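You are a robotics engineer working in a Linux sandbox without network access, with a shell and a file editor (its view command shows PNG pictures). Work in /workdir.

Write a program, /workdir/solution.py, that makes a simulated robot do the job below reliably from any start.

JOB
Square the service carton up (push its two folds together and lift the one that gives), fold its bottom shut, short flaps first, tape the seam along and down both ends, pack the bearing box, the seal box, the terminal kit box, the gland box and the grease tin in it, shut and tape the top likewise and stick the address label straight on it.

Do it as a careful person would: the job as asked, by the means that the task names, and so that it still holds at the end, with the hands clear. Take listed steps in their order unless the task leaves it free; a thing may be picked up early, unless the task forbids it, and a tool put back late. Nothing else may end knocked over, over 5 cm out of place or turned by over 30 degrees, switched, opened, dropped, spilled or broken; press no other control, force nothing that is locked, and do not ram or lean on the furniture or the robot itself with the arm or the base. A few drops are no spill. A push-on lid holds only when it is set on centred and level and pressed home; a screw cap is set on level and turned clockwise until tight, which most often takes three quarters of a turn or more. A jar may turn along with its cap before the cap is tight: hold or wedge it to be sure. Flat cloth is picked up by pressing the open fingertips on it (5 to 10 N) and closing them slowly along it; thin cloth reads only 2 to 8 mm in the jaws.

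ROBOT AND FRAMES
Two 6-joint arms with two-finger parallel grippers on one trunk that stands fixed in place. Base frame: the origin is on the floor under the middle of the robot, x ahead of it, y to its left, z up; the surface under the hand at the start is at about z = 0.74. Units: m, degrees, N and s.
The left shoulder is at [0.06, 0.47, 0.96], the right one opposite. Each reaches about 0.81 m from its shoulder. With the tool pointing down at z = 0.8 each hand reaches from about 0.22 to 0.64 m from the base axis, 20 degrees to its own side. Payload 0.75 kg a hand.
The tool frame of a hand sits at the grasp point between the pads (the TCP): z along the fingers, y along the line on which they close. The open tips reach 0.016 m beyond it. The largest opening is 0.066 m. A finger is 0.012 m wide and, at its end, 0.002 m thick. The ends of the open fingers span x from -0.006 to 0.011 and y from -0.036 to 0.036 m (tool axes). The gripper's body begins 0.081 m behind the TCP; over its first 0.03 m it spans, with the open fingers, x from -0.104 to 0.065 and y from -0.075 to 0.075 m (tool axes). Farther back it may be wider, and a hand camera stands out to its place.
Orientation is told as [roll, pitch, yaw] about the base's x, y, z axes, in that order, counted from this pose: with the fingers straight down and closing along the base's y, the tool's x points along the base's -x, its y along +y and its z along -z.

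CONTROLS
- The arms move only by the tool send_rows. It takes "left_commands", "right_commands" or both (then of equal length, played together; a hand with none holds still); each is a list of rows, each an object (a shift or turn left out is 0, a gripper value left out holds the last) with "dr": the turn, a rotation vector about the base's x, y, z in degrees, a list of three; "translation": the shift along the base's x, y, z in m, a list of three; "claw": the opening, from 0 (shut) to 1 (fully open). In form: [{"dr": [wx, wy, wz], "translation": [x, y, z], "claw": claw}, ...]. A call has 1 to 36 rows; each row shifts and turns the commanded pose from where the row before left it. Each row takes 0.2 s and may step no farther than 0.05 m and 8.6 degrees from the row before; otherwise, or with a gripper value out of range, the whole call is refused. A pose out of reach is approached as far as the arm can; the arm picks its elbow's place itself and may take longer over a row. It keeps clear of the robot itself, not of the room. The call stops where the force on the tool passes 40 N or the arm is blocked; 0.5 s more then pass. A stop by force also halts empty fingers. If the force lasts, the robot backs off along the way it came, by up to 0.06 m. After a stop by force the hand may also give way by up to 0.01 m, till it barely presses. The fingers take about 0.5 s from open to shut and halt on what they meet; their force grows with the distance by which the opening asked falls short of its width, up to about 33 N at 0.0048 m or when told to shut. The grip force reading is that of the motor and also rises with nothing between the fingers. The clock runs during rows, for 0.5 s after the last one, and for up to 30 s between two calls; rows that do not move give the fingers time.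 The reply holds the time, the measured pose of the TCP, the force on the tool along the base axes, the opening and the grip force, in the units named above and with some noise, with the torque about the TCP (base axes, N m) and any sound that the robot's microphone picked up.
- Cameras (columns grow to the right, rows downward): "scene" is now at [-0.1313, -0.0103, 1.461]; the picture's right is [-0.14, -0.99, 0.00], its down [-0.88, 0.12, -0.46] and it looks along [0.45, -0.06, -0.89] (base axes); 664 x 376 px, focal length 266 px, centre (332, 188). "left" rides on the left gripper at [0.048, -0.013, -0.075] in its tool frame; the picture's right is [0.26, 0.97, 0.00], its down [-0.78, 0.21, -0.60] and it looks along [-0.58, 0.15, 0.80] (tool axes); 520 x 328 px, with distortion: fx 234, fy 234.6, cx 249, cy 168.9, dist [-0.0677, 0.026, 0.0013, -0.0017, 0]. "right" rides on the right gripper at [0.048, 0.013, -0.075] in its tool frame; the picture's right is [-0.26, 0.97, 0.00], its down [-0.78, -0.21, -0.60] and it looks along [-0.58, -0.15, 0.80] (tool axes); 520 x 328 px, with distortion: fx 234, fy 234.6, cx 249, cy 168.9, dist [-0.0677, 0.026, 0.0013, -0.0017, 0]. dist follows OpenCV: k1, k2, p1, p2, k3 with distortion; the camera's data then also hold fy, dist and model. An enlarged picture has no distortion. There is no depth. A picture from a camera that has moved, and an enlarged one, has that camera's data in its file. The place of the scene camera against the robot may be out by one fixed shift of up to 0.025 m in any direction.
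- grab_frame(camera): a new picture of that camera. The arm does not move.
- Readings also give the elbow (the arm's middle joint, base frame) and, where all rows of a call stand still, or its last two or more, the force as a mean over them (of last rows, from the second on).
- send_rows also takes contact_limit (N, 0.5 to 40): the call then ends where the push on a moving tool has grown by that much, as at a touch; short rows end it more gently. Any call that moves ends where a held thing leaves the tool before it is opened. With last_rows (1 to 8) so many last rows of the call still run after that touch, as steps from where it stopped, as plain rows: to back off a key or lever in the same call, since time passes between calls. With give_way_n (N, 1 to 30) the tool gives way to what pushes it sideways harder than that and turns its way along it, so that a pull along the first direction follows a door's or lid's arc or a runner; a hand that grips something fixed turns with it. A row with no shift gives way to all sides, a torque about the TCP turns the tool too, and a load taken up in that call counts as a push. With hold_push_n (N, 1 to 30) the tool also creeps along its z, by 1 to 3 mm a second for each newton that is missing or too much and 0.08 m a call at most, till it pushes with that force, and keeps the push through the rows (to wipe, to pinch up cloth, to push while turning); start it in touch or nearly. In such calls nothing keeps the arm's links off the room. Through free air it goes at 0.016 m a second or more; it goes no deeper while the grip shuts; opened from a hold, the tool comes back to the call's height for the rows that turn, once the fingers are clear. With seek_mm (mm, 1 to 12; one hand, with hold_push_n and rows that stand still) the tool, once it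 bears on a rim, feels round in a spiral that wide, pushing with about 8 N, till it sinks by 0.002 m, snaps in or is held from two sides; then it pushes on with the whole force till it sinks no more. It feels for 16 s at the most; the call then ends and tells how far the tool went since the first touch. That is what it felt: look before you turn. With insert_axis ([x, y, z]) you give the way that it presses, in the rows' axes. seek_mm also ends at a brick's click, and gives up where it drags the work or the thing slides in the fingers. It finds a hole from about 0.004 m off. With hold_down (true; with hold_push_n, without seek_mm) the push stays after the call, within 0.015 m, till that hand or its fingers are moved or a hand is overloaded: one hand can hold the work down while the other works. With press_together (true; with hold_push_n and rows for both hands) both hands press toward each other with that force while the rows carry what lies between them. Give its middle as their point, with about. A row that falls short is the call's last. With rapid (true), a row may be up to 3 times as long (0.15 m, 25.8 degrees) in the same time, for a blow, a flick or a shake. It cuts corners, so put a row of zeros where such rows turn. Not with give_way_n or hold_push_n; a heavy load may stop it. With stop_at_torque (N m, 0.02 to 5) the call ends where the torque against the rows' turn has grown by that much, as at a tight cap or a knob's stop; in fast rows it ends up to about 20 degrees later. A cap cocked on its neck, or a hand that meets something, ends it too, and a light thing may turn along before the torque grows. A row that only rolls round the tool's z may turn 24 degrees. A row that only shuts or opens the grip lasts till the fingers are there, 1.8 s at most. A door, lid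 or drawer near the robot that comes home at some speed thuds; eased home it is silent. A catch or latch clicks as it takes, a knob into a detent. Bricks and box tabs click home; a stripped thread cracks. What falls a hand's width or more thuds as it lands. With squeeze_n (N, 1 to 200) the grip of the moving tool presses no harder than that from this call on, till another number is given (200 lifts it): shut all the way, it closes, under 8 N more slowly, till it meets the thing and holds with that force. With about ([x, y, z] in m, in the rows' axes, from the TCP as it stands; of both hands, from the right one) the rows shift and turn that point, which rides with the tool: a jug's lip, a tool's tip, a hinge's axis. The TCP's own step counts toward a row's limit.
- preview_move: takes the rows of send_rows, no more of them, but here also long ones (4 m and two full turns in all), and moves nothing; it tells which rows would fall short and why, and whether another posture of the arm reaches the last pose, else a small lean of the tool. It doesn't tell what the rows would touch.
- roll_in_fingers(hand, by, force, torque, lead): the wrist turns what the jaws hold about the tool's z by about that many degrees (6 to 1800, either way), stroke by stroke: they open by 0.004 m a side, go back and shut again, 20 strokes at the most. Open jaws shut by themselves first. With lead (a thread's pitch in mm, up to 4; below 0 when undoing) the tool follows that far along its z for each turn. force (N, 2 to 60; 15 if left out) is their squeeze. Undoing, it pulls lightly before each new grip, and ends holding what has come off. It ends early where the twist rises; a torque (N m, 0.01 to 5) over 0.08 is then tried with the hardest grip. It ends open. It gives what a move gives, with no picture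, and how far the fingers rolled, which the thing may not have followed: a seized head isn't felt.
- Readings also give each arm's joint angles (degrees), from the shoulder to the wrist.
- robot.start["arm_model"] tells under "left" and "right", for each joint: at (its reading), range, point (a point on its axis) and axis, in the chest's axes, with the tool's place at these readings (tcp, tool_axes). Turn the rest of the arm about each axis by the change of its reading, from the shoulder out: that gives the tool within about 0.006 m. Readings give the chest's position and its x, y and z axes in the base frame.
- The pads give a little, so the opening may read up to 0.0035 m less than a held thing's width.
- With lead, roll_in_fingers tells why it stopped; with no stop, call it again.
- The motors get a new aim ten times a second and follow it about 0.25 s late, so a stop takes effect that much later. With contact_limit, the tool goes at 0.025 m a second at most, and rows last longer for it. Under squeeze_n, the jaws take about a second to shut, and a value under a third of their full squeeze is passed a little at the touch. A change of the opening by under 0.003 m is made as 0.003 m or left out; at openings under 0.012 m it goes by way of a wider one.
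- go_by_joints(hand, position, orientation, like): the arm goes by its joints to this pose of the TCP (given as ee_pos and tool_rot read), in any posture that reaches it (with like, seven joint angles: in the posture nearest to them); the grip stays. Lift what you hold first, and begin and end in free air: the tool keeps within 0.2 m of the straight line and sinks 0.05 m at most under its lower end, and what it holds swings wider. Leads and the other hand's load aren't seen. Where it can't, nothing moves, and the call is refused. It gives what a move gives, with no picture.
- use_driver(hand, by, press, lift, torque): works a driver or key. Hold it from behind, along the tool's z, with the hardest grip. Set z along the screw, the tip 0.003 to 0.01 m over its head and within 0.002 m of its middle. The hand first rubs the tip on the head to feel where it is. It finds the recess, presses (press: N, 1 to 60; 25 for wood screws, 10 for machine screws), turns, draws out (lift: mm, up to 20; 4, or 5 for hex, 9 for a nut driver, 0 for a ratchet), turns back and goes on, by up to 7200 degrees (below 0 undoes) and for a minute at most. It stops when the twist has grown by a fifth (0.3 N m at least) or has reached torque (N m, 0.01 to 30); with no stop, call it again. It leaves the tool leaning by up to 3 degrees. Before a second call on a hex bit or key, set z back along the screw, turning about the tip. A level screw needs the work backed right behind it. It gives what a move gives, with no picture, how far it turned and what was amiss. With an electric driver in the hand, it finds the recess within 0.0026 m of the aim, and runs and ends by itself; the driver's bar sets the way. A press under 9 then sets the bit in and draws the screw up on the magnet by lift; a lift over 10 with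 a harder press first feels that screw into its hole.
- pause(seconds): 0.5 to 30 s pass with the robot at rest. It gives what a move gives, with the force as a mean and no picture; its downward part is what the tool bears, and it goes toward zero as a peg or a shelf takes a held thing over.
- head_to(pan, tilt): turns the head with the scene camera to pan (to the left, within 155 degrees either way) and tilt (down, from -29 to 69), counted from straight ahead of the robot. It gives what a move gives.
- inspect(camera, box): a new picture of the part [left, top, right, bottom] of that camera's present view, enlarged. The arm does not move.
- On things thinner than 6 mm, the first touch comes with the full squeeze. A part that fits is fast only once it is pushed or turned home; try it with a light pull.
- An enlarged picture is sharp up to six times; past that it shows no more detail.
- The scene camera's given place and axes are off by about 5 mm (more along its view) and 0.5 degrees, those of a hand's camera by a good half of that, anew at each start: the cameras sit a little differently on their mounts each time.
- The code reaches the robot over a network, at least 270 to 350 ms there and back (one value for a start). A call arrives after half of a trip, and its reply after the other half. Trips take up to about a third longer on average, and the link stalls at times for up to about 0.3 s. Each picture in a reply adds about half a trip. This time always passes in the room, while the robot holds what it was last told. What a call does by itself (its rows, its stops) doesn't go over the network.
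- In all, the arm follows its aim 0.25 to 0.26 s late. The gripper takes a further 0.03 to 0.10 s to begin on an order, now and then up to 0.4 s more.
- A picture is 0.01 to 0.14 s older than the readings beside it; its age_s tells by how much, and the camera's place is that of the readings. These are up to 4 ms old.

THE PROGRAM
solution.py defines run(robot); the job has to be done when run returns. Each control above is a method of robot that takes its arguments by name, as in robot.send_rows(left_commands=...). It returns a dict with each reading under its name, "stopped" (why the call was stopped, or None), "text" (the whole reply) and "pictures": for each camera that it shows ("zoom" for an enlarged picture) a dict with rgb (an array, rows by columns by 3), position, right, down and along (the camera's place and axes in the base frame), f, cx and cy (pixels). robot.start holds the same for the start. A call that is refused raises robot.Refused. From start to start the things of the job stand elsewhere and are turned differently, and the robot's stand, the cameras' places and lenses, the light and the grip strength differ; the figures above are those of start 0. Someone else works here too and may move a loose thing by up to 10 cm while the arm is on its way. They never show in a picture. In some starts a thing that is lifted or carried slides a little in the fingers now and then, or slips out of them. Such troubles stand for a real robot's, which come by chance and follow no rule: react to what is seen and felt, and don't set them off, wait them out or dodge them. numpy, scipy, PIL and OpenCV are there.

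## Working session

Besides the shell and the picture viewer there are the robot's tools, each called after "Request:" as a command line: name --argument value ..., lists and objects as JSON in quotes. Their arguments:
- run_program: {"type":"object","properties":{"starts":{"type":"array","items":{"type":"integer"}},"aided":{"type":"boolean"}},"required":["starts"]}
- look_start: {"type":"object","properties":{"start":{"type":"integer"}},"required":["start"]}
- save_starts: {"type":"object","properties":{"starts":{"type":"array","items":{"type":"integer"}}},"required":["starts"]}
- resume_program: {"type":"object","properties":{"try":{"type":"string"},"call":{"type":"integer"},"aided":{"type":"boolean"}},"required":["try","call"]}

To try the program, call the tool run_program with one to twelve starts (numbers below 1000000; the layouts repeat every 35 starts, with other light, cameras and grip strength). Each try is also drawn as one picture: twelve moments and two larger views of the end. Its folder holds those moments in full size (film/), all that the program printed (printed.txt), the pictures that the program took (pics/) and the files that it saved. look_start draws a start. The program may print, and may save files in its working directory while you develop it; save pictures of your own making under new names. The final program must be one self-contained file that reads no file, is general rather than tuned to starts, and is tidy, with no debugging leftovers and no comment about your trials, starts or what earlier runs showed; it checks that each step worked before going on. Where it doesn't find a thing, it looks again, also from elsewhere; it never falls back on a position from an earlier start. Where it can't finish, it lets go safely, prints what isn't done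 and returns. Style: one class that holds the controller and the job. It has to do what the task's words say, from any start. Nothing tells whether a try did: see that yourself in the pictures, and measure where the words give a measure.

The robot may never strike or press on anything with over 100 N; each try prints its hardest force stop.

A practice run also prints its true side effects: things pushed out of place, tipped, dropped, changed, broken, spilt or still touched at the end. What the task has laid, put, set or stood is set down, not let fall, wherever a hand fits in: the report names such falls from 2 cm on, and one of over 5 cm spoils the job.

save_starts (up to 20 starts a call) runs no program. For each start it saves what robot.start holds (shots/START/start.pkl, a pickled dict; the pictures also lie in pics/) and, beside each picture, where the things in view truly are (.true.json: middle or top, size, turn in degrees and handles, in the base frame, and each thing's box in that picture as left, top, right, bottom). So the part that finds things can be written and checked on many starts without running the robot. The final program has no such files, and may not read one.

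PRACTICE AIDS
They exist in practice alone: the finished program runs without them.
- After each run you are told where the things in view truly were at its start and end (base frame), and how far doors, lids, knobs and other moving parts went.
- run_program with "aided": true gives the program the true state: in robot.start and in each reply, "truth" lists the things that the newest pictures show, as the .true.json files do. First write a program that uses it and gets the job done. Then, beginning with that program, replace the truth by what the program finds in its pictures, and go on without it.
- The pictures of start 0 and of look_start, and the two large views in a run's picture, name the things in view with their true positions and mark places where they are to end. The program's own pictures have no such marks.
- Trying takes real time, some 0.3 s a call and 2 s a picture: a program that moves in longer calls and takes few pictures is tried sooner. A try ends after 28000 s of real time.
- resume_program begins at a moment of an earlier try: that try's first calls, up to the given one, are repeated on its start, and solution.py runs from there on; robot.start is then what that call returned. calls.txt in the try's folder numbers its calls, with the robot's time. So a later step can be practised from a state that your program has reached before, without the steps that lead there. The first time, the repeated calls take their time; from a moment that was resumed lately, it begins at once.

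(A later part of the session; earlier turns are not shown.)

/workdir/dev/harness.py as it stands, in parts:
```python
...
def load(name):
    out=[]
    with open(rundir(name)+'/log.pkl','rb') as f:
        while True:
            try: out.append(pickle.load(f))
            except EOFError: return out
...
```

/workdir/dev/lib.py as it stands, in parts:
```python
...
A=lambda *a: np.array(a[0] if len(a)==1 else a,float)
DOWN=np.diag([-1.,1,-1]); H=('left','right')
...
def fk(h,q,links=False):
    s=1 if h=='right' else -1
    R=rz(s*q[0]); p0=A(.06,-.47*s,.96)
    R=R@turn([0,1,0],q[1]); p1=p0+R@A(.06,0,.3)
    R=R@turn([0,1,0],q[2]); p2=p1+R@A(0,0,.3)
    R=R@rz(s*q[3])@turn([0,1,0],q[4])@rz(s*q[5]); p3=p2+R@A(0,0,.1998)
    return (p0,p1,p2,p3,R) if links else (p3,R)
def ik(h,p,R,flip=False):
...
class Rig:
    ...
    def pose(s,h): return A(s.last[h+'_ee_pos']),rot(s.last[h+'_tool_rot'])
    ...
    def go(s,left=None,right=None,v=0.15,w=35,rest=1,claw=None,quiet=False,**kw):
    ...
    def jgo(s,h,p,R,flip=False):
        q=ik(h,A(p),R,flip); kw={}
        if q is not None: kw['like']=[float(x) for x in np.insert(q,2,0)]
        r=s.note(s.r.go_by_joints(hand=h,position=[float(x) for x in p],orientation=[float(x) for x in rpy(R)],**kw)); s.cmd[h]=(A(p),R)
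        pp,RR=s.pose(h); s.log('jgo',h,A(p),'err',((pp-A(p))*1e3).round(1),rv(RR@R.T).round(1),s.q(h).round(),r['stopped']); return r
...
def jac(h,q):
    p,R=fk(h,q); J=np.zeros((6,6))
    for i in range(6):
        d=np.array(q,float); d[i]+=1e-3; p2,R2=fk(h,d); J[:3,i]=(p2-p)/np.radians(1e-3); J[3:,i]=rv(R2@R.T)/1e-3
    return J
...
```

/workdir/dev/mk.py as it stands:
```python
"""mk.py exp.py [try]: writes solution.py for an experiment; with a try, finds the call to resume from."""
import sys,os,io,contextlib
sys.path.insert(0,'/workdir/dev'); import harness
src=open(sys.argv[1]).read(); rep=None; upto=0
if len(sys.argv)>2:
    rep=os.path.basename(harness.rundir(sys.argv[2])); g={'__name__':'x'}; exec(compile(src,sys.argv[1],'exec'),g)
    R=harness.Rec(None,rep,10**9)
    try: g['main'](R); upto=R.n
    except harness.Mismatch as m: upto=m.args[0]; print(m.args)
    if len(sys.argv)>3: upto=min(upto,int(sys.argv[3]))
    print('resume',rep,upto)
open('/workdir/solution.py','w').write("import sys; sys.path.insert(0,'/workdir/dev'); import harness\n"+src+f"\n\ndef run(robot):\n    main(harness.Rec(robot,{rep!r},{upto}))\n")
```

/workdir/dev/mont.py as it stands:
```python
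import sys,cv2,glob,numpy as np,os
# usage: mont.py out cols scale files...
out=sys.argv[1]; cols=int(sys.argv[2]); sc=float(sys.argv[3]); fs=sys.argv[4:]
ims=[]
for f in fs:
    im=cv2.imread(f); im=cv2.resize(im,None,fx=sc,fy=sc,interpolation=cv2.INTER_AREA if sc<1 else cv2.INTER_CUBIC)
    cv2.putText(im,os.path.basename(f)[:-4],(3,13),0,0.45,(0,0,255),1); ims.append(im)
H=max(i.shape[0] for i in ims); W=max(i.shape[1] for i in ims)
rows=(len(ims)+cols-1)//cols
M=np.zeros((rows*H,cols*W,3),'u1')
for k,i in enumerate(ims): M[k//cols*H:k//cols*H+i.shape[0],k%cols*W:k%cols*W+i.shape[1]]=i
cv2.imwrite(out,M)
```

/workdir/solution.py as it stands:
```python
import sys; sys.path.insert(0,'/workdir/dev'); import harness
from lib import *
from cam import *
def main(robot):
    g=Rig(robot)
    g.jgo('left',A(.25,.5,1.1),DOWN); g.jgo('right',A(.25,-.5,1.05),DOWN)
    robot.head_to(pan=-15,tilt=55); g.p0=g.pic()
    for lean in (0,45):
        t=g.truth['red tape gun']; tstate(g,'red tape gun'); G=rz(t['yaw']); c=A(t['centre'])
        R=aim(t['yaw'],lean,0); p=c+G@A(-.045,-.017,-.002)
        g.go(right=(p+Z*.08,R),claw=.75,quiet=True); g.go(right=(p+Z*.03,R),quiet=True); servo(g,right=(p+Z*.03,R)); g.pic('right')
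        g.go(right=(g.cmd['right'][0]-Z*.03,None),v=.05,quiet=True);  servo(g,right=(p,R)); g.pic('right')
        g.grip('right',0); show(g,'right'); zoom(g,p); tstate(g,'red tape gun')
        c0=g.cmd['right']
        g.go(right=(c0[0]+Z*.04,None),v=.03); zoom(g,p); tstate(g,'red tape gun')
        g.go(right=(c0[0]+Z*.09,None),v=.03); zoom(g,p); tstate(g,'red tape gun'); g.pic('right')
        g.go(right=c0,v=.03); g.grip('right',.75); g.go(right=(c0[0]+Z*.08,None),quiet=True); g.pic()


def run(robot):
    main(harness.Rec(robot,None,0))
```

```bash
cd /workdir; ls shots/21/pics; python3 - <<'E'
import json
for t in json.load(open('shots/21/pics/000_scene.true.json')) if isinstance(json.load(open('shots/21/pics/000_scene.true.json')),list) else [json.load(open('shots/21/pics/000_scene.true.json'))]:
    print(json.dumps(t)[:6000])
E
for r in runs/*; do echo $r $(ls $r/pics/*.png | wc -l); done; cat runs/012_start21/dbg.txt | cut -c1-220 | tail -60
```

```text
000_left.json
000_left.png
000_left.true.json
000_right.json
000_right.png
000_right.true.json
000_scene.json
000_scene.png
000_scene.true.json
{"time_s": 0.0, "things": [{"name": "service carton", "centre": [0.44, 0.035, 0.742], "size": [0.24, 0.101, 0.004], "yaw": -90.0, "tilt": 0, "foot_top_z": [0.74, 0.743]}, {"name": "bearing box", "centre": [0.418, 0.226, 0.757], "size": [0.052, 0.052, 0.034], "yaw": -71.0, "tilt": 0, "foot_top_z": [0.74, 0.774], "box": [266, 191, 285, 212]}, {"name": "service carton inside", "top": [0.395, 0.035, 0.828], "size": [0.228, 0.158], "yaw": -90.0}, {"name": "seal box", "centre": [0.474, 0.336, 0.752], "size": [0.045, 0.06, 0.024], "yaw": 170.0, "tilt": 0, "foot_top_z": [0.74, 0.764], "box": [236, 179, 259, 196]}, {"name": "terminal kit box", "centre": [0.316, 0.41, 0.758], "size":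 [0.05, 0.078, 0.036], "yaw": 76.0, "tilt": 0, "foot_top_z": [0.74, 0.776], "box": [194, 209, 225, 239]}, {"name": "gland box", "centre": [0.322, 0.205, 0.756], "size": [0.048, 0.07, 0.032], "yaw": 61.0, "tilt": 0, "foot_top_z": [0.74, 0.772], "box": [261, 213, 289, 241]}, {"name": "grease tin", "centre": [0.32, -0.32, 0.758], "size": [0.051, 0.051, 0.037], "yaw": -90.0, "tilt": 0, "foot_top_z": [0.74, 0.777], "box": [437, 228, 459, 249]}, {"name": "address label", "centre": [0.59, 0.28, 0.815], "size": [0.076, 0.114, 0.0], "yaw": -90.0, "tilt": 0, "foot_top_z": [0.814, 0.816], "box": [254, 142, 281, 165]}, {"name": "service carton front bottom flap", "centre": [0.346, 0.035, 0.742], "handles": [[0.311, 0.074, 0.742]], "moves": "turns", "axis": [0.0, 1.0, 0.0], "pivot": [0.389, 0.035, 0.742], "now": 0.0, "shut_open": [90.0, 0.0], "box": [292, 216, 368, 241]}, {"name": "service carton left bottom flap", "centre": [0.35, 0.07, 0.749], "handles": [[0.315, 0.043, 0.75]], "moves": "turns", "axis": [0.0, -1.0, 0.03], "pivot": [0.393, 0.07, 0.749], "now": 0.0, "shut_open": [90.0, 0.0], "box": [292, 211, 346, 236]}, {"name": "service carton back bottom flap", "centre": [0.346, -0.135, 0.752], "handles": [[0.311, -0.174, 0.752]], "moves": "turns", "axis": [0.0, -1.0, 0.0], "pivot": [0.389, -0.135, 0.752], "now": 0.0, "shut_open": [90.0, 0.0], "box": [347, 214, 425, 243]}, {"name": "service carton left wall", "centre": [0.44, 0.07, 0.749], "moves": "turns", "axis": [-1.0, 0.0, 0.0], "pivot": [0.44, -0.015, 0.75], "now": 2.0, "shut_open": [90.0, 0.0], "box": [295, 189, 348, 213]}, {"name": "service carton back wall", "centre": [0.44, -0.135, 0.752], "moves": "turns", "axis": [-1.0, 0.0, 0.0], "pivot": [0.44, -0.255, 0.75], "now": 178.0, "shut_open": [90.0, 0.0], "box": [347, 190, 422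, 219]}, {"name": "label feeder", "centre": [0.616, 0.28, 0.777], "size": [0.12, 0.118, 0.075], "yaw": -90.0, "tilt": 0, "foot_top_z": [0.74, 0.815], "box": [250, 137, 291, 173]}, {"name": "service carton left top flap", "centre": [0.53, 0.07, 0.749], "handles": [[0.565, 0.07, 0.749]], "moves": "turns", "axis": [0.0, 1.0, -0.03], "pivot": [0.487, 0.07, 0.749], "now": 0.0, "shut_open": [90.0, 0.0], "box": [301, 171, 348, 191]}, {"name": "service carton front top flap", "centre": [0.534, 0.035, 0.742], "handles": [[0.569, 0.035, 0.742]], "moves": "turns", "axis": [0.0, -1.0, 0.0], "pivot": [0.491, 0.035, 0.742], "now": 0.0, "shut_open": [90.0, 0.0]}]}
runs/002_start1 3
runs/003_start0 10
runs/005_start0 9
runs/006_start0 14
runs/007_start0 10
runs/008_start0 11
runs/009_start0 11
runs/010_start21 11
runs/011_start21 12
runs/012_start21 13
runs/013_start21 7
runs/014_start21 8
runs/015_start21 18
[1] jgo left [0.3 0.3 1. ] err [ 0.6  1.  -5.4] [ 0.9  1.1 -0.1] [ 35. -10. 114.  -0.  78.  35.] None
[2] jgo right [ 0.3 -0.4  1. ] err [-0.1  0.2 -4.2] [-0.2  1.1  0.2] [ 16. -18. 122.   0.  78.  16.] None
[4] bb 0 | bw 178 | c [0.44, 0.035, 0.742] yaw -90.0 tilt 0 | fb 0 | ft 0 | lb 0 | lt 0 | lw 2
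[4] [0.4395 0.035  0.74  ] -90.0
[8] touch left [0.4373 0.1739 0.7568] err [-2.2  0.1  1.3] [-3.3, 1.3, 11.0] 0
[9] touch right [ 0.4352 -0.2748  0.7574] err [-4.3 -0.7  0.9] [-3.0, -1.6, 13.7] 0
[14] l [0.4391 0.1743 0.7561] [-24.9   0.2   0. ] err [-5.8 -1.7 -6.6] [ 0.3  1.  -0.2] F [0.3, -2.1, 1.4] q [29 38 99 39 36 -1] 0.0
[14] r [ 0.4433 -0.2755  0.7577] [14.9 -0.4 -0.6] err [-4.1 -3.  -6.1] [-0.5  1.  -0.2] F [-4.5, -1.2, 0.7] q [ 21  33 107  23  37   3] 0.0
[17] l [0.4398 0.1742 0.7559] [-24.8   0.1   0.2] err [-5.6  3.2 -9.5] [0.5 1.2 0.1] F [1.4, -1.6, 0.0] q [29 38 99 38 36 -1] 0.0
[17] r [ 0.4389 -0.2693  0.7584] [15.   0.4 -0.2] err [-5.8 -2.8 -8. ] [-0.4  1.2 -0.2] F [-5.2, -1.3, -1.1] q [ 21  33 106  24  38   3] 0.0
[20] l [0.4404 0.1685 0.7588] [-25.1  -0.2   0. ] err [-5.8  2.5 -7.6] [ 0.7  0.9 -0. ] F [-0.7, 0.3, 0.7] q [30 38 99 38 36  0] 0.0
[20] r [ 0.4397 -0.2628  0.7598] [14.9  0.1 -0.1] err [-4.8 -2.3 -5.5] [-0.3  1.  -0.1] F [-4.3, -2.1, 3.8] q [ 22  33 106  23  38   5] 0.0
[23] l [0.4406 0.1648 0.7585] [-24.9  -0.1   0.2] err [-3.8  3.8 -4.1] [0.5 0.6 0.4] F [-7.4, 3.6, 5.3] q [30 38 98 38 36  1] 0.0
[23] r [ 0.4406 -0.258   0.7598] [14.8 -0.2  0.1] err [-4.  -3.5 -5.4] [-0.8  0.8 -0.2] F [-8.2, -3.3, 3.0] q [ 23  33 105  23  38   5] 0.0
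[24] bb 0 | bt 0 | bw 178 | c [0.44, 0.039, 0.742] yaw -90.0 tilt 0 | fb 0 | ft 0 | lb 0 | lt 0 | lw 2 | rb -0
[27] l [0.443  0.1641 0.7586] [-25.2  -0.3   0. ] err [ 3.9  8.1 -2.7] [0.4 0.2 0.8] F [5.4, 1.6, 5.3] q [30 39 98 38 36  0] 0.0
[27] r [ 0.442  -0.2581  0.7598] [15.1 -0.1 -0.1] err [ 1.3 -9.6 -4.7] [-0.7  0.6 -0.7] F [2.4, -3.2, 2.4] q [ 23  34 105  23  38   5] 0.0
[28] bb 0 | bt 0 | bw 178 | c [0.442, 0.039, 0.742] yaw -90.0 tilt 0 | fb 0 | ft 0 | lb 0 | lt 0 | lw 2 | rb -0
[31] l [0.4431 0.1639 0.7582] [-25.1  -0.2   0.4] err [ 9.7 12.9 -2.1] [0.1 0.2 1.9] F [7.5, 2.0, 7.7] q [30 39 98 38 36  1] 0.0
[31] r [ 0.4419 -0.2581  0.7598] [14.9 -0.1 -0.3] err [  5.3 -15.6 -10.6] [-0.8  0.8 -1.9] F [8.1, -4.3, -1.9] q [ 23  33 105  23  38   6] 0.0
[32] bb 0 | bt 0 | bw 178 | c [0.442, 0.039, 0.742] yaw -90.0 tilt 0 | fb 0 | ft 0 | lb 0 | lt 0 | lw 2 | rb -0
[35] l [0.4428 0.1637 0.7582] [-25.   -0.3   0.2] err [15.  17.7 -1.5] [ 0.4 -0.4  2.3] F [2.6, 6.4, 7.9] q [30 39 98 38 36  1] 0.0
[35] r [ 0.4391 -0.2583  0.7598] [14.7  0.4 -0.3] err [  5.  -21.8 -16.4] [-1.3  1.4 -2.7] F [9.0, -4.6, -6.7] q [ 23  33 105  22  38   6] 0.0
[36] bb 0 | bt 0 | bw 178 | c [0.441, 0.039, 0.742] yaw -90.0 tilt 0 | fb 0 | ft 0 | lb 0 | lt 0 | lw 2 | rb -0
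[39] l [0.4425 0.1639 0.758 ] [-25.2  -0.3   0.3] err [19.6 22.9 -1.1] [ 0.2 -0.5  3.3] F [9.0, 6.1, 10.8] q [30 39 98 38 36  0] 0.0
[39] r [ 0.4393 -0.2578  0.7609] [15.1  0.3  0.1] err [  1.8 -27.3 -20.4] [-1.7  2.5 -2.6] F [9.4, -5.9, -6.7] q [ 23  33 105  23  38   5] 0.0
[40] bb 0 | bt 0 | bw 178 | c [0.441, 0.039, 0.742] yaw -90.0 tilt 0 | fb 0 | ft 0 | lb 0 | lt 0 | lw 2 | rb -0
[43] l [0.442  0.1635 0.7582] [-25.   -0.3  -0.3] err [23.8 27.5 -0.2] [ 0.4 -0.6  3.5] F [4.5, 9.8, 11.2] q [30 39 98 38 36  0] 0.0
[43] r [ 0.4421 -0.2577  0.764 ] [14.9 -0.1 -0.1] err [  6.1 -33.2 -19.3] [-2.   2.5 -3.5] F [8.9, -8.6, -7.4] q [ 23  33 105  22  38   6] 0.0
[44] bb 0 | bt 0 | bw 178 | c [0.442, 0.04, 0.743] yaw -90.0 tilt 1 | fb 0 | ft 0 | lb 0 | lt 0 | lw 2 | rb -0
[47] l [0.442  0.1634 0.7581] [-25.    0.    0.3] err [27.9 32.4  0.2] [ 0.4 -0.1  4.5] F [8.5, 11.5, 13.8] q [30 39 98 38 36  1] 0.0
[47] r [ 0.4424 -0.2575  0.7649] [14.9 -0.3 -0.1] err [ 10.8 -39.  -16.4] [-2.2  1.9 -3.8] F [4.3, -12.8, -2.9] q [ 23  33 105  22  38   6] 0.0
[48] bb 0 | bt 0 | bw 178 | c [0.442, 0.04, 0.743] yaw -90.0 tilt 1 | fb 0 | ft 0 | lb 0 | lt 0 | lw 2 | rb -0
```

```bash
cd /workdir; ls runs/002_start1/pics runs/003_start0/pics runs/005_start0/pics runs/012_start21/pics runs/013_start21/pics| grep png | tr '\n' ' '; python3 dev/mont.py dev/v.png 3 0.8 runs/003_start0/pics/*zoom.png; cat runs/013_start21/dbg.txt | cut -c1-220 | tail -20
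```

```text
000_left.png 000_right.png 000_scene.png 000_left.png 000_right.png 000_scene.png 003_zoom.png 005_zoom.png 006_zoom.png 007_zoom.png 008_zoom.png 009_zoom.png 010_zoom.png 000_left.png 000_right.png 000_scene.png 010_right.png 013_right.png 014_zoom.png 016_zoom.png 018_zoom.png 019_zoom.png 000_left.png 000_right.png 000_scene.png 005_scene.png 030_zoom.png 035_zoom.png 039_zoom.png 044_zoom.png 049_zoom.png 054_zoom.png 058_zoom.png 059_left.png 061_right.png 062_right.png 064_zoom.png 067_zoom.png 069_zoom.png 071_zoom.png 074_zoom.png 076_zoom.png [47] r [ 0.4424 -0.2575  0.7649] [14.9 -0.3 -0.1] err [ 10.8 -39.  -16.4] [-2.2  1.9 -3.8] F [4.3, -12.8, -2.9] q [ 23  33 105  22  38   6] 0.0
[48] bb 0 | bt 0 | bw 178 | c [0.442, 0.04, 0.743] yaw -90.0 tilt 1 | fb 0 | ft 0 | lb 0 | lt 0 | lw 2 | rb -0
[51] l [0.4186 0.1306 0.7613] [-26.2   0.3  -3.2] err [-1.9  8.3 -6.6] [0.8 0.9 0.4] F [-5.0, 4.9, 3.6] q [35 39 97 39 37  1] 0.0
[51] r [ 0.4276 -0.2236  0.7689] [16.3  0.   2.8] err [ -5.7 -10.1 -15.3] [-1.3  1.7 -0.3] F [-1.3, -2.2, -4.4] q [ 27  33 104  24  39   6] 0.0
[52] bb 0 | bt 0 | bw 178 | c [0.432, 0.076, 0.742] yaw -90.0 tilt 0 | fb 0 | ft 0 | lb -0 | lt -0 | lw 2 | rb 0 | rw 2
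[53] l [0.4155 0.1266 0.7616] [-26.2   0.3  -3.7] err [-5.   4.3 -6.3] [ 0.8  0.9 -0.1] F [-5.4, 3.1, 2.6] q [35 39 97 39 37  1] 0.0
[53] r [ 0.4252 -0.2193  0.7777] [16.8  0.3  3.2] err [ -7.8  -5.9 -16.5] [-0.9  2.   0.1] F [1.8, 0.2, -6.9] q [ 28  32 104  24  40   6] 0.0
[54] bb 0 | bt 0 | bw 178 | c [0.432, 0.076, 0.742] yaw -90.0 tilt 0 | fb 0 | ft 0 | lb -0 | lt -0 | lw 2 | rb 0 | rw 2
[55] l [0.4092 0.1177 0.7627] [-26.4   0.3  -4.4] err [-6.1  4.6 -7.9] [ 1.1  1.  -0. ] F [-4.6, 3.6, 2.8] q [36 39 97 39 37  2] 0.0
[55] r [ 0.4222 -0.2113  0.78  ] [17.   0.1  3.6] err [ -7.3  -7.2 -16.1] [-1.3  1.9 -0.2] F [1.1, 0.5, -6.0] q [ 29  31 104  24  40   7] 0.0
[56] bb 0 | bt 0 | bw 178 | c [0.432, 0.076, 0.742] yaw -90.0 tilt 0 | fb 0 | ft 0 | lb -0 | lt -0 | lw 2 | rb 0 | rw 2
[57] l [0.4047 0.1099 0.7641] [-27.    0.4  -5. ] err [-5.2  5.9 -9.3] [1.  1.2 0.2] F [-4.4, 4.2, 0.9] q [37 39 97 40 37  1] 0.0
[57] r [ 0.419  -0.2026  0.7828] [17.5  0.   4.3] err [ -6.7  -7.8 -15.4] [-1.3  2.  -0.2] F [-1.5, 0.9, -6.7] q [ 30  31 104  25  40   7] 0.0
[58] bb 0 | bt 0 | bw 178 | c [0.432, 0.076, 0.742] yaw -90.0 tilt 0 | fb 0 | ft 0 | lb -0 | lt -0 | lw 2 | rb 0 | rw 2
[59] l [0.3994 0.1011 0.7662] [-27.6   0.3  -5.7] err [ -4.9   6.2 -10. ] [1.  1.3 0.2] F [-0.3, 1.2, -0.1] q [38 39 96 41 37  1] 0.0
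[59] r [ 0.4138 -0.1924  0.7849] [17.9 -0.1  5.1] err [ -7.9  -6.8 -15.3] [-1.5  2.1 -0.1] F [1.9, 0.7, -5.7] q [ 31  31 104  25  40   7] 0.0
[60] bb -0 | bt 0 | bw 178 | c [0.432, 0.076, 0.742] yaw -90.0 tilt 0 | fb 0 | ft 0 | lb -0 | lt -0 | lw 2 | rb 0 | rw 2
[61] l [0.3926 0.0923 0.7669] [-27.8   0.1  -6.7] err [ -5.8   6.3 -12.2] [ 1.3  1.1 -0. ] F [-2.1, 1.8, -0.5] q [40 39 96 41 36  1] 0.0
[61] r [ 0.4107 -0.1829  0.7872] [18.7 -0.3  5.8] err [ -6.8  -6.4 -15. ] [-1.2  2.  -0. ] F [5.0, 2.0, -5.5] q [ 32  31 103  26  40   7] 0.0
[62] bb -0 | bt 0 | bw 178 | c [0.432, 0.076, 0.742] yaw -90.0 tilt 0 | fb 0 | ft 0 | lb -0 | lt -0 | lw 2 | rb 0 | rw 2
```

View /workdir/dev/v.png

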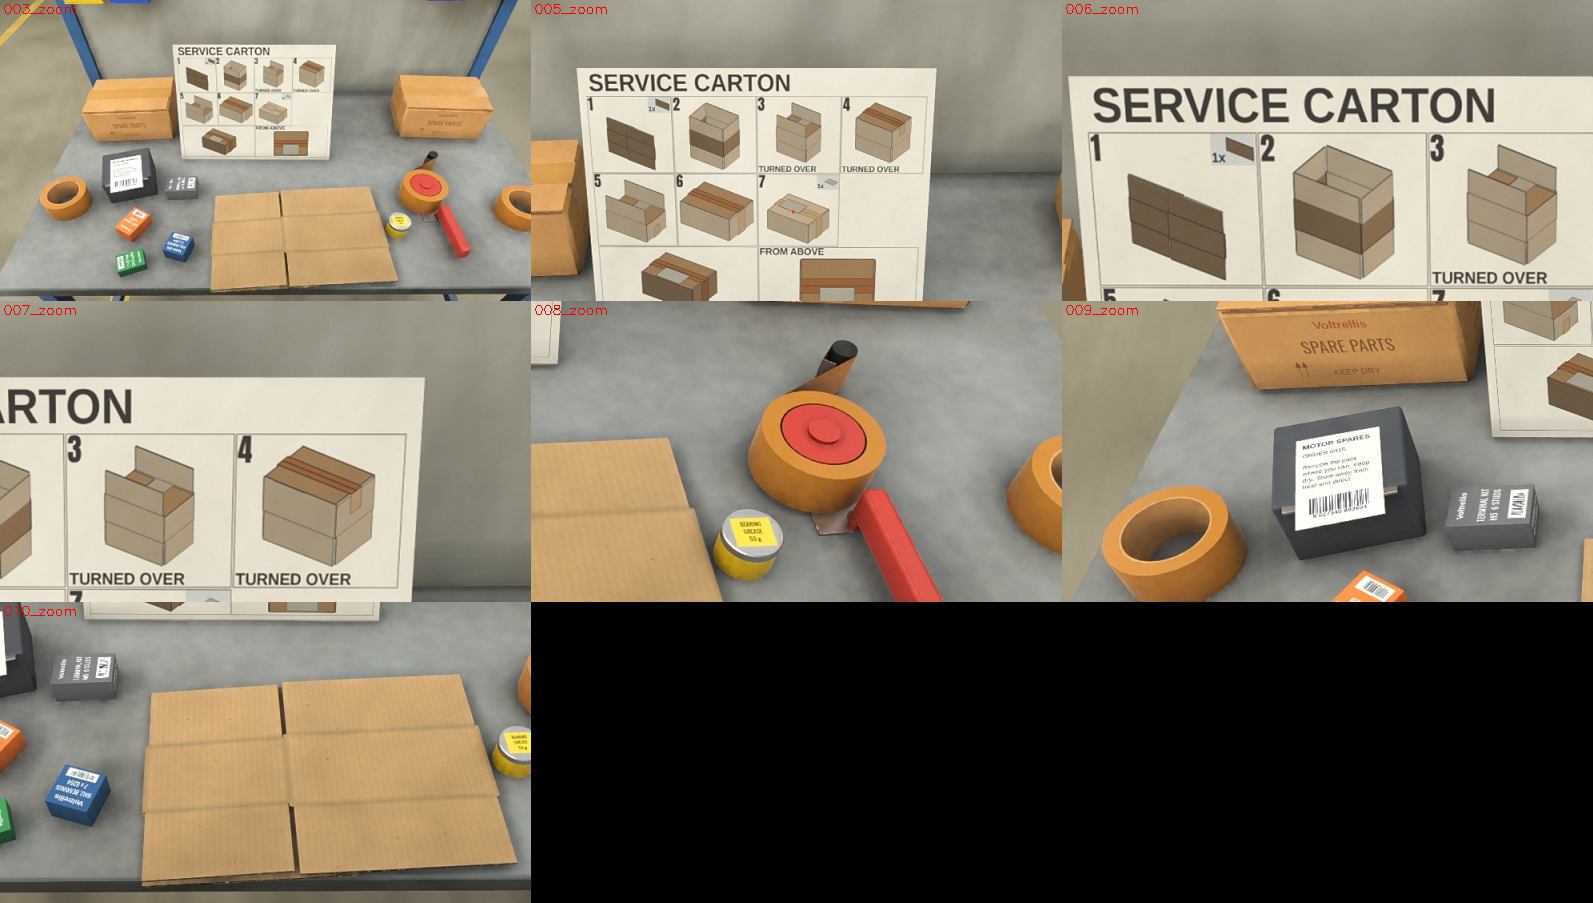

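```bash
cd /workdir; for r in 005_start0 006_start0 007_start0; do echo $r; ls runs/$r/pics/*.png | xargs -n1 basename | tr '\n' ' '; echo; done; python3 dev/mont.py dev/v.png 3 0.8 $(ls runs/006_start0/pics/*.png | tail -11)
```

```text
005_start0
000_left.png 000_right.png 000_scene.png 010_right.png 013_right.png 014_zoom.png 016_zoom.png 018_zoom.png 019_zoom.png 
006_start0
000_left.png 000_right.png 000_scene.png 005_right.png 006_zoom.png 009_right.png 010_zoom.png 012_right.png 013_zoom.png 016_left.png 017_zoom.png 019_left.png 021_zoom.png 022_scene.png 
007_start0
000_left.png 000_right.png 000_scene.png 003_scene.png 007_zoom.png 008_left.png 009_right.png 016_zoom.png 017_left.png 018_right.png 
```

View /workdir/dev/v.png

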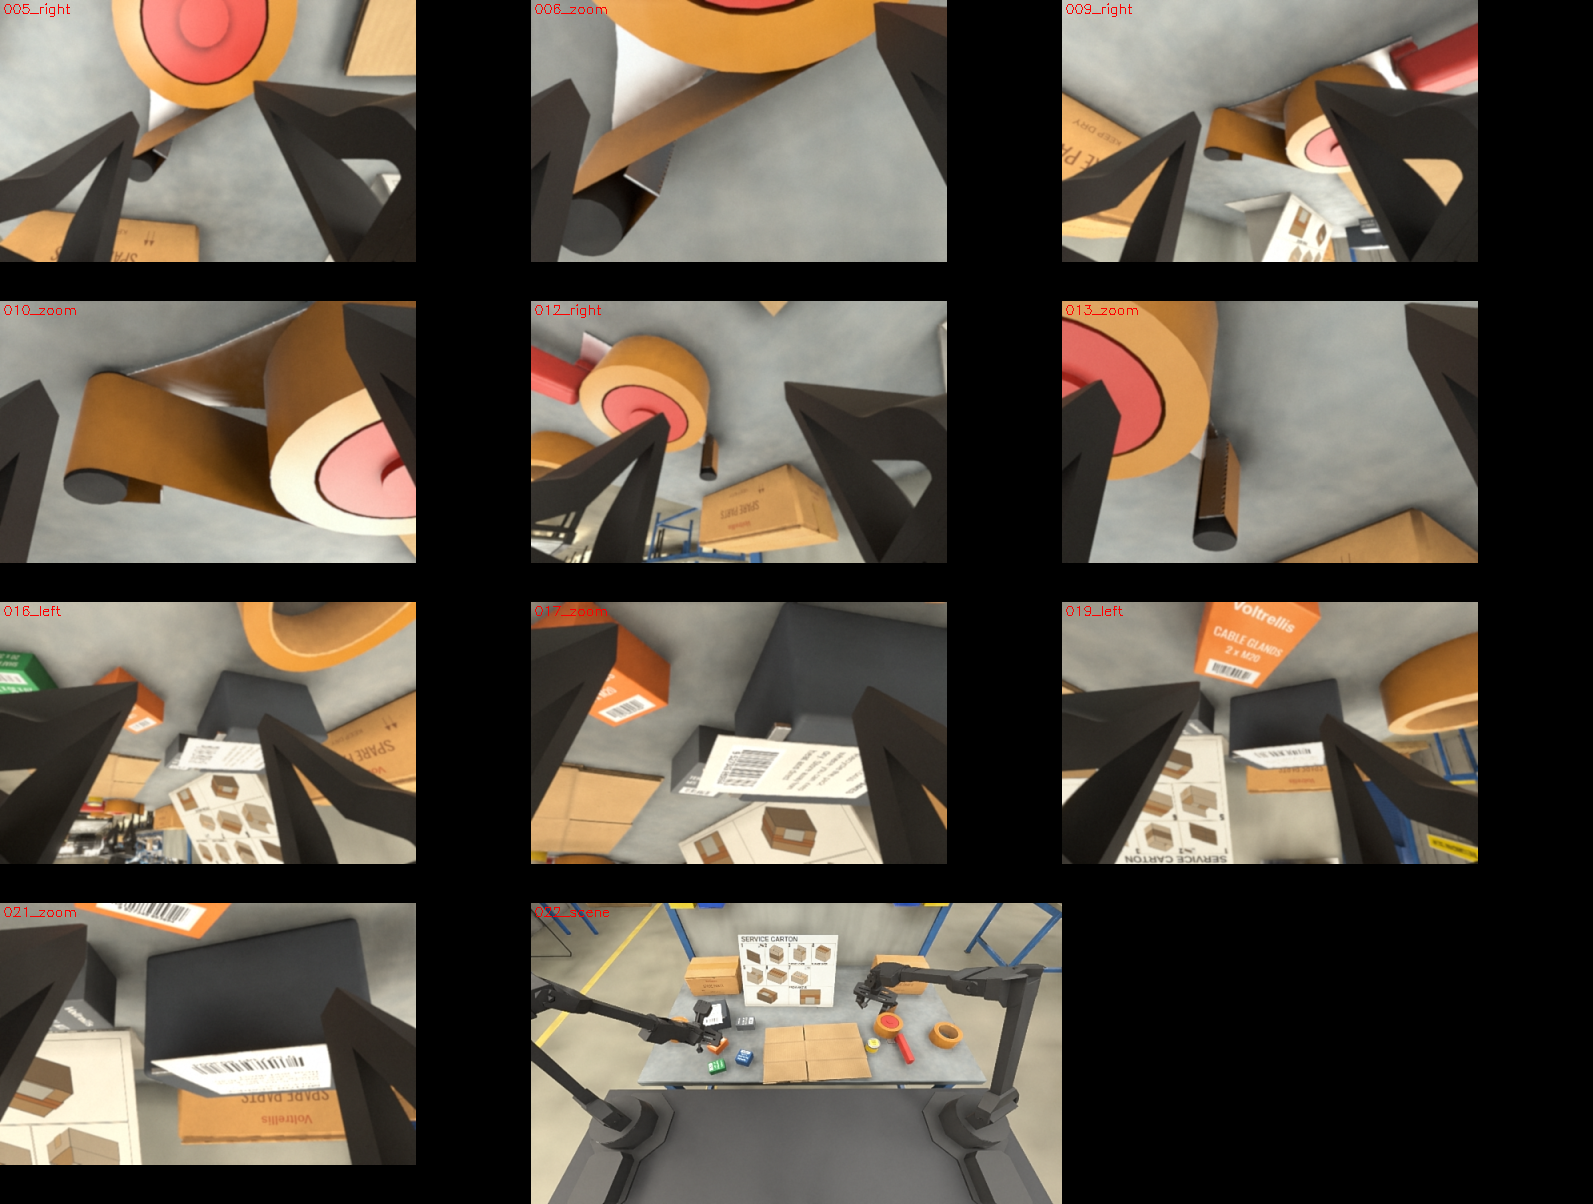

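```bash
cd /workdir; cat > dev/e4.py <<'E'
from lib import *
import pickle
def main(robot):
    g=Rig(robot); rng=np.random.default_rng(1); D=[]
    g.jgo('left',A(.3,.4,1.05),DOWN); g.jgo('right',A(.3,-.4,1.05),DOWN)
    Q={h:ik(h,*g.cmd[h]) for h in H}
    for i in range(70):
        W={}
        for h in H:
            while True:
                sc=[1,1,.15,.04][i%4]
                q=Q[h]+sc*rng.uniform(-1,1,6)*A(25,30,30,40,30,40); p,R=fk(h,q)
                if .92<p[2]<1.25 and .22<p[0]<.55 and .16<abs(p[1])<.6 and 25<q[4]<110 and abs(q[3])<100 and abs(q[5])<120 and 40<q[2]<150 and R[2,2]<.1: break
            W[h]=[fk(h,Q[h]+(q-Q[h])*k/4) for k in range(1,5)]; Q[h]=q
        r=g.go(**W,v=.15,w=35,rest=2,quiet=True)
        for h in H: D.append((h,Q[h],g.pose(h),g.q(h),r[h+'_ft_force'],r[h+'_moment']))
    pickle.dump(D,open('id.pkl','wb'))
E
python3 dev/mk.py dev/e4.py
```

```text
(no output)
```

Request:
run_program --starts '[21,5,8]' --aided true

```text
start 21: the program ran to its end; ended at 190 s after 72 calls; force stops 0; side effects: none; picture: runs/016_start21/film.png
truly, at the start (base frame, m): service carton middle [0.44, 0.035, 0.742], turned -90.0 degrees; bearing box middle [0.418, 0.226, 0.757], turned -71.0 degrees; service carton inside top [0.395, 0.035, 0.828], turned -90.0 degrees; seal box middle [0.474, 0.336, 0.752], turned 170.0 degrees; terminal kit box middle [0.316, 0.41, 0.758], turned 76.0 degrees; gland box middle [0.322, 0.205, 0.756], turned 61.0 degrees; grease tin middle [0.32, -0.32, 0.758], turned -90.0 degrees; address label middle [0.59, 0.28, 0.815], turned -90.0 degrees; service carton front bottom flap middle [0.346, 0.035, 0.742], turned to 0.0 degrees (shut 90.0, open 0.0); service carton left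 bottom flap middle [0.35, 0.07, 0.749], turned to 0.0 degrees (shut 90.0, open 0.0); service carton back bottom flap middle [0.346, -0.135, 0.752], turned to 0.0 degrees (shut 90.0, open 0.0); service carton left wall middle [0.44, 0.07, 0.749], turned to 2.0 degrees (shut 90.0, open 0.0); service carton back wall middle [0.44, -0.135, 0.752], turned to 178.0 degrees (shut 90.0, open 0.0); label feeder middle [0.616, 0.28, 0.777], turned -90.0 degrees; service carton left top flap middle [0.53, 0.07, 0.749], turned to 0.0 degrees (shut 90.0, open 0.0); service carton front top flap middle [0.534, 0.035, 0.742], turned to 0.0 degrees (shut 90.0, open 0.0)
truly, at the end (base frame, m): service carton middle [0.44, 0.035, 0.742], turned -90.0 degrees; bearing box middle [0.418, 0.226, 0.757], turned -71.0 degrees; service carton inside top [0.395, 0.035, 0.828], turned -90.0 degrees; seal box middle [0.474, 0.336, 0.752], turned 170.0 degrees; terminal kit box middle [0.316, 0.41, 0.758], turned 76.0 degrees; gland box middle [0.322, 0.205, 0.756], turned 61.0 degrees; grease tin middle [0.32, -0.32, 0.758], turned -90.0 degrees; address label middle [0.59, 0.28, 0.815], turned -90.0 degrees; label feeder middle [0.616, 0.28, 0.777], turned -90.0 degrees; service carton left bottom flap middle [0.35, 0.07, 0.749], turned to 0.0 degrees (shut 90.0, open 0.0); service carton left wall middle [0.44, 0.07, 0.749], turned to 2.0 degrees (shut 90.0, open 0.0); service carton back bottom flap middle [0.346, -0.135, 0.752], turned to 0.0 degrees (shut 90.0, open 0.0); service carton left top flap middle [0.53, 0.07, 0.749], turned to 0.0 degrees (shut 90.0, open 0.0); service carton front bottom flap middle [0.346, 0.035, 0.742], turned to 0.0 degrees (shut 90.0, open 0.0); parcel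 tape roll middle [0.49, 0.515, 0.764], turned -90.0 degrees; service carton back wall middle [0.44, -0.135, 0.752], turned to 178.0 degrees (shut 90.0, open 0.0)
truly, parts that move: service carton front bottom flap turns from 90 (shut) to 0 (open) degrees: 0 at the start, 0 to 0 on the way, 0 at the end; service carton left bottom flap turns from 90 (shut) to 0 (open) degrees: 0 at the start, 0 to 0 on the way, 0 at the end; service carton back bottom flap turns from 90 (shut) to 0 (open) degrees: 0 at the start, 0 to 0 on the way, 0 at the end; service carton left wall turns from 90 (shut) to 0 (open) degrees: 2 at the start, 2 to 2 on the way, 2 at the end; service carton back wall turns from 90 (shut) to 0 (open) degrees: 178 at the start, 178 to 178 on the way, 178 at the end; service carton left top flap turns from 90 (shut) to 0 (open) degrees: 0 at the start, 0 to 0 on the way, 0 at the end; service carton front top flap turns from 90 (shut) to 0 (open) degrees: 0 at the start, 0 to 0 on the way, 0 at the end; service carton back top flap turns from 90 (shut) to 0 (open) degrees: 0 at the start, 0 to 0 on the way, 0 at the end

start 5: the program ran to its end; ended at 185 s after 72 calls; force stops 0; side effects: none; picture: runs/016_start5/film.png
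truly, at the start (base frame, m): service carton middle [0.438, -0.051, 0.742], turned -90.0 degrees; bearing box middle [0.411, 0.154, 0.757], turned 45.0 degrees; service carton inside top [0.393, -0.051, 0.828], turned -90.0 degrees; seal box middle [0.429, 0.295, 0.752], turned 166.0 degrees; terminal kit box middle [0.554, 0.199, 0.758], turned -22.0 degrees; gland box middle [0.598, 0.343, 0.756], turned 84.0 degrees; grease tin middle [0.47, -0.403, 0.758], turned -115.0 degrees; address label middle [0.664, 0.208, 0.815], turned -82.0 degrees; parcel tape roll middle [0.54, 0.465, 0.764], turned -90.0 degrees; service carton left bottom flap middle [0.348, -0.016, 0.749], turned to 0.0 degrees (shut 90.0, open 0.0); service carton front bottom flap middle [0.344, -0.051, 0.742], turned to 0.0 degrees (shut 90.0, open 0.0); label feeder middle [0.69, 0.211, 0.777], turned -82.0 degrees; service carton left wall middle [0.438, -0.016, 0.749], turned to 2.0 degrees (shut 90.0, open 0.0); service carton back bottom flap middle [0.344, -0.221, 0.752], turned to 0.0 degrees (shut 90.0, open 0.0); service carton left top flap middle [0.528, -0.016, 0.749], turned to 0.0 degrees (shut 90.0, open 0.0); service carton back wall middle [0.438, -0.221, 0.752], turned to 178.0 degrees (shut 90.0, open 0.0)
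truly, at the end (base frame, m): service carton middle [0.438, -0.051, 0.742], turned -90.0 degrees; bearing box middle [0.411, 0.154, 0.757], turned 45.0 degrees; service carton inside top [0.393, -0.051, 0.828], turned -90.0 degrees; seal box middle [0.429, 0.295, 0.752], turned 166.0 degrees; terminal kit box middle [0.554, 0.199, 0.758], turned -22.0 degrees; gland box middle [0.598, 0.343, 0.756], turned 84.0 degrees; grease tin middle [0.47, -0.403, 0.758], turned -115.0 degrees; address label middle [0.664, 0.208, 0.815], turned -82.0 degrees; parcel tape roll middle [0.54, 0.465, 0.764], turned -90.0 degrees; service carton back bottom flap middle [0.344, -0.221, 0.752], turned to 0.0 degrees (shut 90.0, open 0.0); service carton back wall middle [0.438, -0.221, 0.752], turned to 178.0 degrees (shut 90.0, open 0.0); service carton left bottom flap middle [0.348, -0.016, 0.749], turned to 0.0 degrees (shut 90.0, open 0.0); service carton left wall middle [0.438, -0.016, 0.749], turned to 2.0 degrees (shut 90.0, open 0.0); label feeder middle [0.69, 0.211, 0.777], turned -82.0 degrees; service carton front bottom flap middle [0.344, -0.051, 0.742], turned to 0.0 degrees (shut 90.0, open 0.0); service carton back top flap middle [0.532, -0.221, 0.752], turned to 0.0 degrees (shut 90.0, open 0.0)
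truly, parts that move: service carton left bottom flap turns from 90 (shut) to 0 (open) degrees: 0 at the start, 0 to 0 on the way, 0 at the end; service carton front bottom flap turns from 90 (shut) to 0 (open) degrees: 0 at the start, 0 to 0 on the way, 0 at the end; service carton left wall turns from 90 (shut) to 0 (open) degrees: 2 at the start, 2 to 2 on the way, 2 at the end; service carton back bottom flap turns from 90 (shut) to 0 (open) degrees: 0 at the start, 0 to 0 on the way, 0 at the end; service carton left top flap turns from 90 (shut) to 0 (open) degrees: 0 at the start, 0 to 0 on the way, 0 at the end; service carton back wall turns from 90 (shut) to 0 (open) degrees: 178 at the start, 178 to 178 on the way, 178 at the end; service carton front top flap turns from 90 (shut) to 0 (open) degrees: 0 at the start, 0 to 0 on the way, 0 at the end; service carton back top flap turns from 90 (shut) to 0 (open) degrees: 0 at the start, 0 to 0 on the way, 0 at the end

start 8: the program ran to its end; ended at 187 s after 72 calls; force stops 0; side effects: none; picture: runs/016_start8/film.png
truly, at the start (base frame, m): service carton middle [0.36, 0.01, 0.742], turned -90.0 degrees; bearing box middle [0.323, 0.222, 0.757], turned -94.0 degrees; service carton inside top [0.315, 0.01, 0.828], turned -90.0 degrees; seal box middle [0.372, 0.327, 0.752], turned 172.0 degrees; terminal kit box middle [0.452, 0.225, 0.758], turned 142.0 degrees; gland box middle [0.493, 0.373, 0.756], turned -169.0 degrees; grease tin middle [0.309, -0.328, 0.758], turned -105.0 degrees; address label middle [0.601, 0.214, 0.815], turned -111.0 degrees; parcel tape roll middle [0.49, 0.515, 0.764], turned -90.0 degrees; service carton front bottom flap middle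 [0.266, 0.01, 0.742], turned to 0.0 degrees (shut 90.0, open 0.0); service carton left bottom flap middle [0.27, 0.045, 0.749], turned to 0.0 degrees (shut 90.0, open 0.0); service carton back bottom flap middle [0.266, -0.16, 0.752], turned to 0.0 degrees (shut 90.0, open 0.0); service carton left wall middle [0.36, 0.045, 0.749], turned to 2.0 degrees (shut 90.0, open 0.0); service carton back wall middle [0.36, -0.16, 0.752], turned to 178.0 degrees (shut 90.0, open 0.0); service carton left top flap middle [0.45, 0.045, 0.749], turned to 0.0 degrees (shut 90.0, open 0.0); service carton front top flap middle [0.454, 0.01, 0.742], turned to 0.0 degrees (shut 90.0, open 0.0)
truly, at the end (base frame, m): service carton middle [0.36, 0.01, 0.742], turned -90.0 degrees; bearing box middle [0.323, 0.222, 0.757], turned -94.0 degrees; service carton inside top [0.315, 0.01, 0.828], turned -90.0 degrees; seal box middle [0.372, 0.327, 0.752], turned 172.0 degrees; terminal kit box middle [0.452, 0.225, 0.758], turned 142.0 degrees; gland box middle [0.493, 0.373, 0.756], turned -169.0 degrees; grease tin middle [0.309, -0.328, 0.758], turned -105.0 degrees; address label middle [0.601, 0.214, 0.815], turned -111.0 degrees; label feeder middle [0.625, 0.204, 0.777], turned -111.0 degrees; service carton left wall middle [0.36, 0.045, 0.749], turned to 2.0 degrees (shut 90.0, open 0.0); service carton left top flap middle [0.45, 0.045, 0.749], turned to 0.0 degrees (shut 90.0, open 0.0); service carton left bottom flap middle [0.27, 0.045, 0.749], turned to 0.0 degrees (shut 90.0, open 0.0); service carton back wall middle [0.36, -0.16, 0.752], turned to 178.0 degrees (shut 90.0, open 0.0); parcel tape roll middle [0.49, 0.515, 0.764], turned -90.0 degrees; service carton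 back bottom flap middle [0.266, -0.16, 0.752], turned to 0.0 degrees (shut 90.0, open 0.0); service carton front top flap middle [0.454, 0.01, 0.742], turned to 0.0 degrees (shut 90.0, open 0.0)
truly, parts that move: service carton front bottom flap turns from 90 (shut) to 0 (open) degrees: 0 at the start, 0 to 0 on the way, 0 at the end; service carton left bottom flap turns from 90 (shut) to 0 (open) degrees: 0 at the start, 0 to 0 on the way, 0 at the end; service carton back bottom flap turns from 90 (shut) to 0 (open) degrees: 0 at the start, 0 to 0 on the way, 0 at the end; service carton left wall turns from 90 (shut) to 0 (open) degrees: 2 at the start, 2 to 2 on the way, 2 at the end; service carton back wall turns from 90 (shut) to 0 (open) degrees: 178 at the start, 178 to 178 on the way, 178 at the end; service carton left top flap turns from 90 (shut) to 0 (open) degrees: 0 at the start, 0 to 0 on the way, 0 at the end; service carton front top flap turns from 90 (shut) to 0 (open) degrees: 0 at the start, 0 to 0 on the way, 0 at the end; service carton back top flap turns from 90 (shut) to 0 (open) degrees: 0 at the start, 0 to 0 on the way, 0 at the end
```

```bash
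cd /workdir; cat > dev/fit2.py <<'E'
import sys,pickle; sys.path.insert(0,'dev')
from lib import *
def grav(h,q):
    p0,p1,p2,p3,R=fk(h,q,True); out=[]
    for w in ((p0+p1)/2,(p1+p2)/2,(p2+p3)/2):
        pass
    return
for run in ('016_start21','016_start5','016_start8'):
    D=pickle.load(open(f'runs/{run}/id.pkl','rb'))
    for h in H:
        d=[x for x in D if x[0]==h]; qc=np.array([x[1] for x in d]); qm=np.array([ik(h,*x[2]) for x in d]); qr=np.array([x[3] for x in d])
        tau=np.array([jac(h,q).T@np.r_[x[4],x[5]] for q,x in zip(qm,d)])
        e=(qm-qc)[1:]; dq=np.diff(qc,axis=0); tau=tau[1:]; q=qm[1:]
        print(run,h,'ik-read',np.abs(qm-qr).max(0).round(2))
        for j in range(6):
            k=np.abs(dq[:,j])>2.0
            lever=np.array([jac(h,x)[2,j] for x in q])
            X=np.c_[np.ones(len(e)),np.sign(dq[:,j]),lever,np.sign(dq[:,j])*np.abs(lever)] if j else np.c_[np.ones(len(e)),np.sign(dq[:,j])]
            c=np.linalg.lstsq(X[k],e[k,j],rcond=None)[0]
            X2=np.c_[np.ones(len(e)),np.radians(e[:,j])]; c2=np.linalg.lstsq(X2,tau[:,j],rcond=None)[0]
            print('  j',j,'err=',c.round(2),'rms',(X[k]@c-e[k,j]).std().round(2),'| tau=',c2.round(2),'rms',(X2@c2-tau[:,j]).std().round(2))
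E
python3 dev/fit2.py
```

```text
016_start21 left ik-read [0.24 0.19 0.25 0.25 0.15 0.24]
  j 0 err= [-0.33 -0.08] rms 0.83 | tau= [-0.1   1.93] rms 0.69
  j 1 err= [-0.14  0.06 -2.08 -1.47] rms 0.22 | tau= [-0.12 47.14] rms 0.67
  j 2 err= [ 0.22  0.15 -0.49 -1.61] rms 0.21 | tau= [ -1.06 176.71] rms 1.1
  j 3 err= [-0.03 -0.07 -1.24 -1.81] rms 0.37 | tau= [-0.07 -1.07] rms 0.42
  j 4 err= [ 0.3  -0.42 -2.59  2.72] rms 0.49 | tau= [-0.2  35.02] rms 1.03
  j 5 err= [-0.06 -0.24  0.    0.  ] rms 0.52 | tau= [0.   0.57] rms 0.04
016_start21 right ik-read [0.21 0.2  0.19 0.14 0.13 0.16]
  j 0 err= [ 0.07 -0.19] rms 0.24 | tau= [0.08 4.92] rms 0.67
  j 1 err= [-0.12 -0.06 -1.91 -1.22] rms 0.26 | tau= [-0.22 68.5 ] rms 0.62
  j 2 err= [ 0.27 -0.33 -0.45  0.04] rms 0.26 | tau= [ -0.98 159.16] rms 1.0
  j 3 err= [-0.06 -0.23 -2.69  0.18] rms 0.17 | tau= [-0.01 24.51] rms 0.42
  j 4 err= [-0.   -0.08 -0.33 -1.62] rms 0.25 | tau= [0.03 2.56] rms 0.89
  j 5 err= [ 3.0000e-02 -1.1000e-01 -1.6001e+10 -1.6001e+10] rms 0.28 | tau= [0.01 0.27] rms 0.04
016_start5 left ik-read [0.26 0.19 0.22 0.18 0.28 0.27]
  j 0 err= [-0.27 -0.15] rms 0.53 | tau= [-0.05  1.48] rms 0.74
  j 1 err= [-0.14 -0.13 -2.29 -1.06] rms 0.22 | tau= [-0.25 49.77] rms 0.7
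  j 2 err= [ 0.06 -0.17 -0.85 -0.64] rms 0.21 | tau= [ -1.01 180.03] rms 1.13
  j 3 err= [-0.03 -0.24 -1.15 -0.32] rms 0.25 | tau= [-0.04  4.53] rms 0.4
  j 4 err= [ 0.26 -0.4  -2.22  4.25] rms 0.39 | tau= [-0.21 42.96] rms 1.12
  j 5 err= [-6.0000e-02 -1.0000e-01 -1.6028e+10  8.3793e+09] rms 0.33 | tau= [0.   0.67] rms 0.04
016_start5 right ik-read [0.23 0.19 0.23 0.22 0.18 0.29]
  j 0 err= [ 0.07 -0.2 ] rms 0.26 | tau= [0.08 0.58] rms 0.78
  j 1 err= [-0.28 -0.04 -2.47 -1.35] rms 0.24 | tau= [-0.09 58.03] rms 0.7
  j 2 err= [ 0.53 -0.53  0.46  0.34] rms 0.2 | tau= [ -1.33 207.01] rms 0.87
  j 3 err= [-0.07 -0.14 -2.86 -0.27] rms 0.23 | tau= [-0.04 21.93] rms 0.52
  j 4 err= [ 0.03 -0.33 -1.24  1.37] rms 0.17 | tau= [ 0.08 -2.14] rms 0.96
  j 5 err= [ 3.0000e-02 -8.0000e-02  6.1493e+10 -4.3669e+10] rms 0.31 | tau= [0.   0.86] rms 0.04
016_start8 left ik-read [0.3  0.17 0.19 0.2  0.28 0.27]
  j 0 err= [-0.32 -0.16] rms 0.68 | tau= [-0.1   0.28] rms 0.76
  j 1 err= [-0.19 -0.05 -2.53 -1.36] rms 0.12 | tau= [-0.16 46.59] rms 0.71
  j 2 err= [ 0.42 -0.17  0.34 -0.72] rms 0.15 | tau= [ -1.23 216.26] rms 0.94
  j 3 err= [ 0.12 -0.12 -2.26 -1.11] rms 0.38 | tau= [-0.04 -1.57] rms 0.43
  j 4 err= [ 0.3  -0.24 -2.78  1.65] rms 0.42 | tau= [-0.25 34.1 ] rms 1.13
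  j 5 err= [-5.0000e-02 -1.6000e-01 -4.7069e+10 -4.7069e+10] rms 0.37 | tau= [0.01 2.21] rms 0.04
016_start8 right ik-read [0.17 0.18 0.21 0.25 0.17 0.23]
  j 0 err= [ 0.05 -0.08] rms 0.13 | tau= [ 0.08 10.32] rms 0.76
  j 1 err= [-0.17 -0.12 -2.07 -1.21] rms 0.2 | tau= [-0.19 73.13] rms 0.59
  j 2 err= [ 0.37 -0.31 -0.23 -0.2 ] rms 0.16 | tau= [ -1.44 214.57] rms 0.89
  j 3 err= [-0.04 -0.19 -2.53 -0.19] rms 0.17 | tau= [-0.   35.44] rms 0.47
  j 4 err= [-0.01 -0.22 -1.17  0.5 ] rms 0.13 | tau= [ 0.04 -5.65] rms 1.01
  j 5 err= [-1.0000e-02 -1.5000e-01 -3.0782e+09  2.6587e+10] rms 0.22 | tau= [0.   0.36] rms 0.04
```

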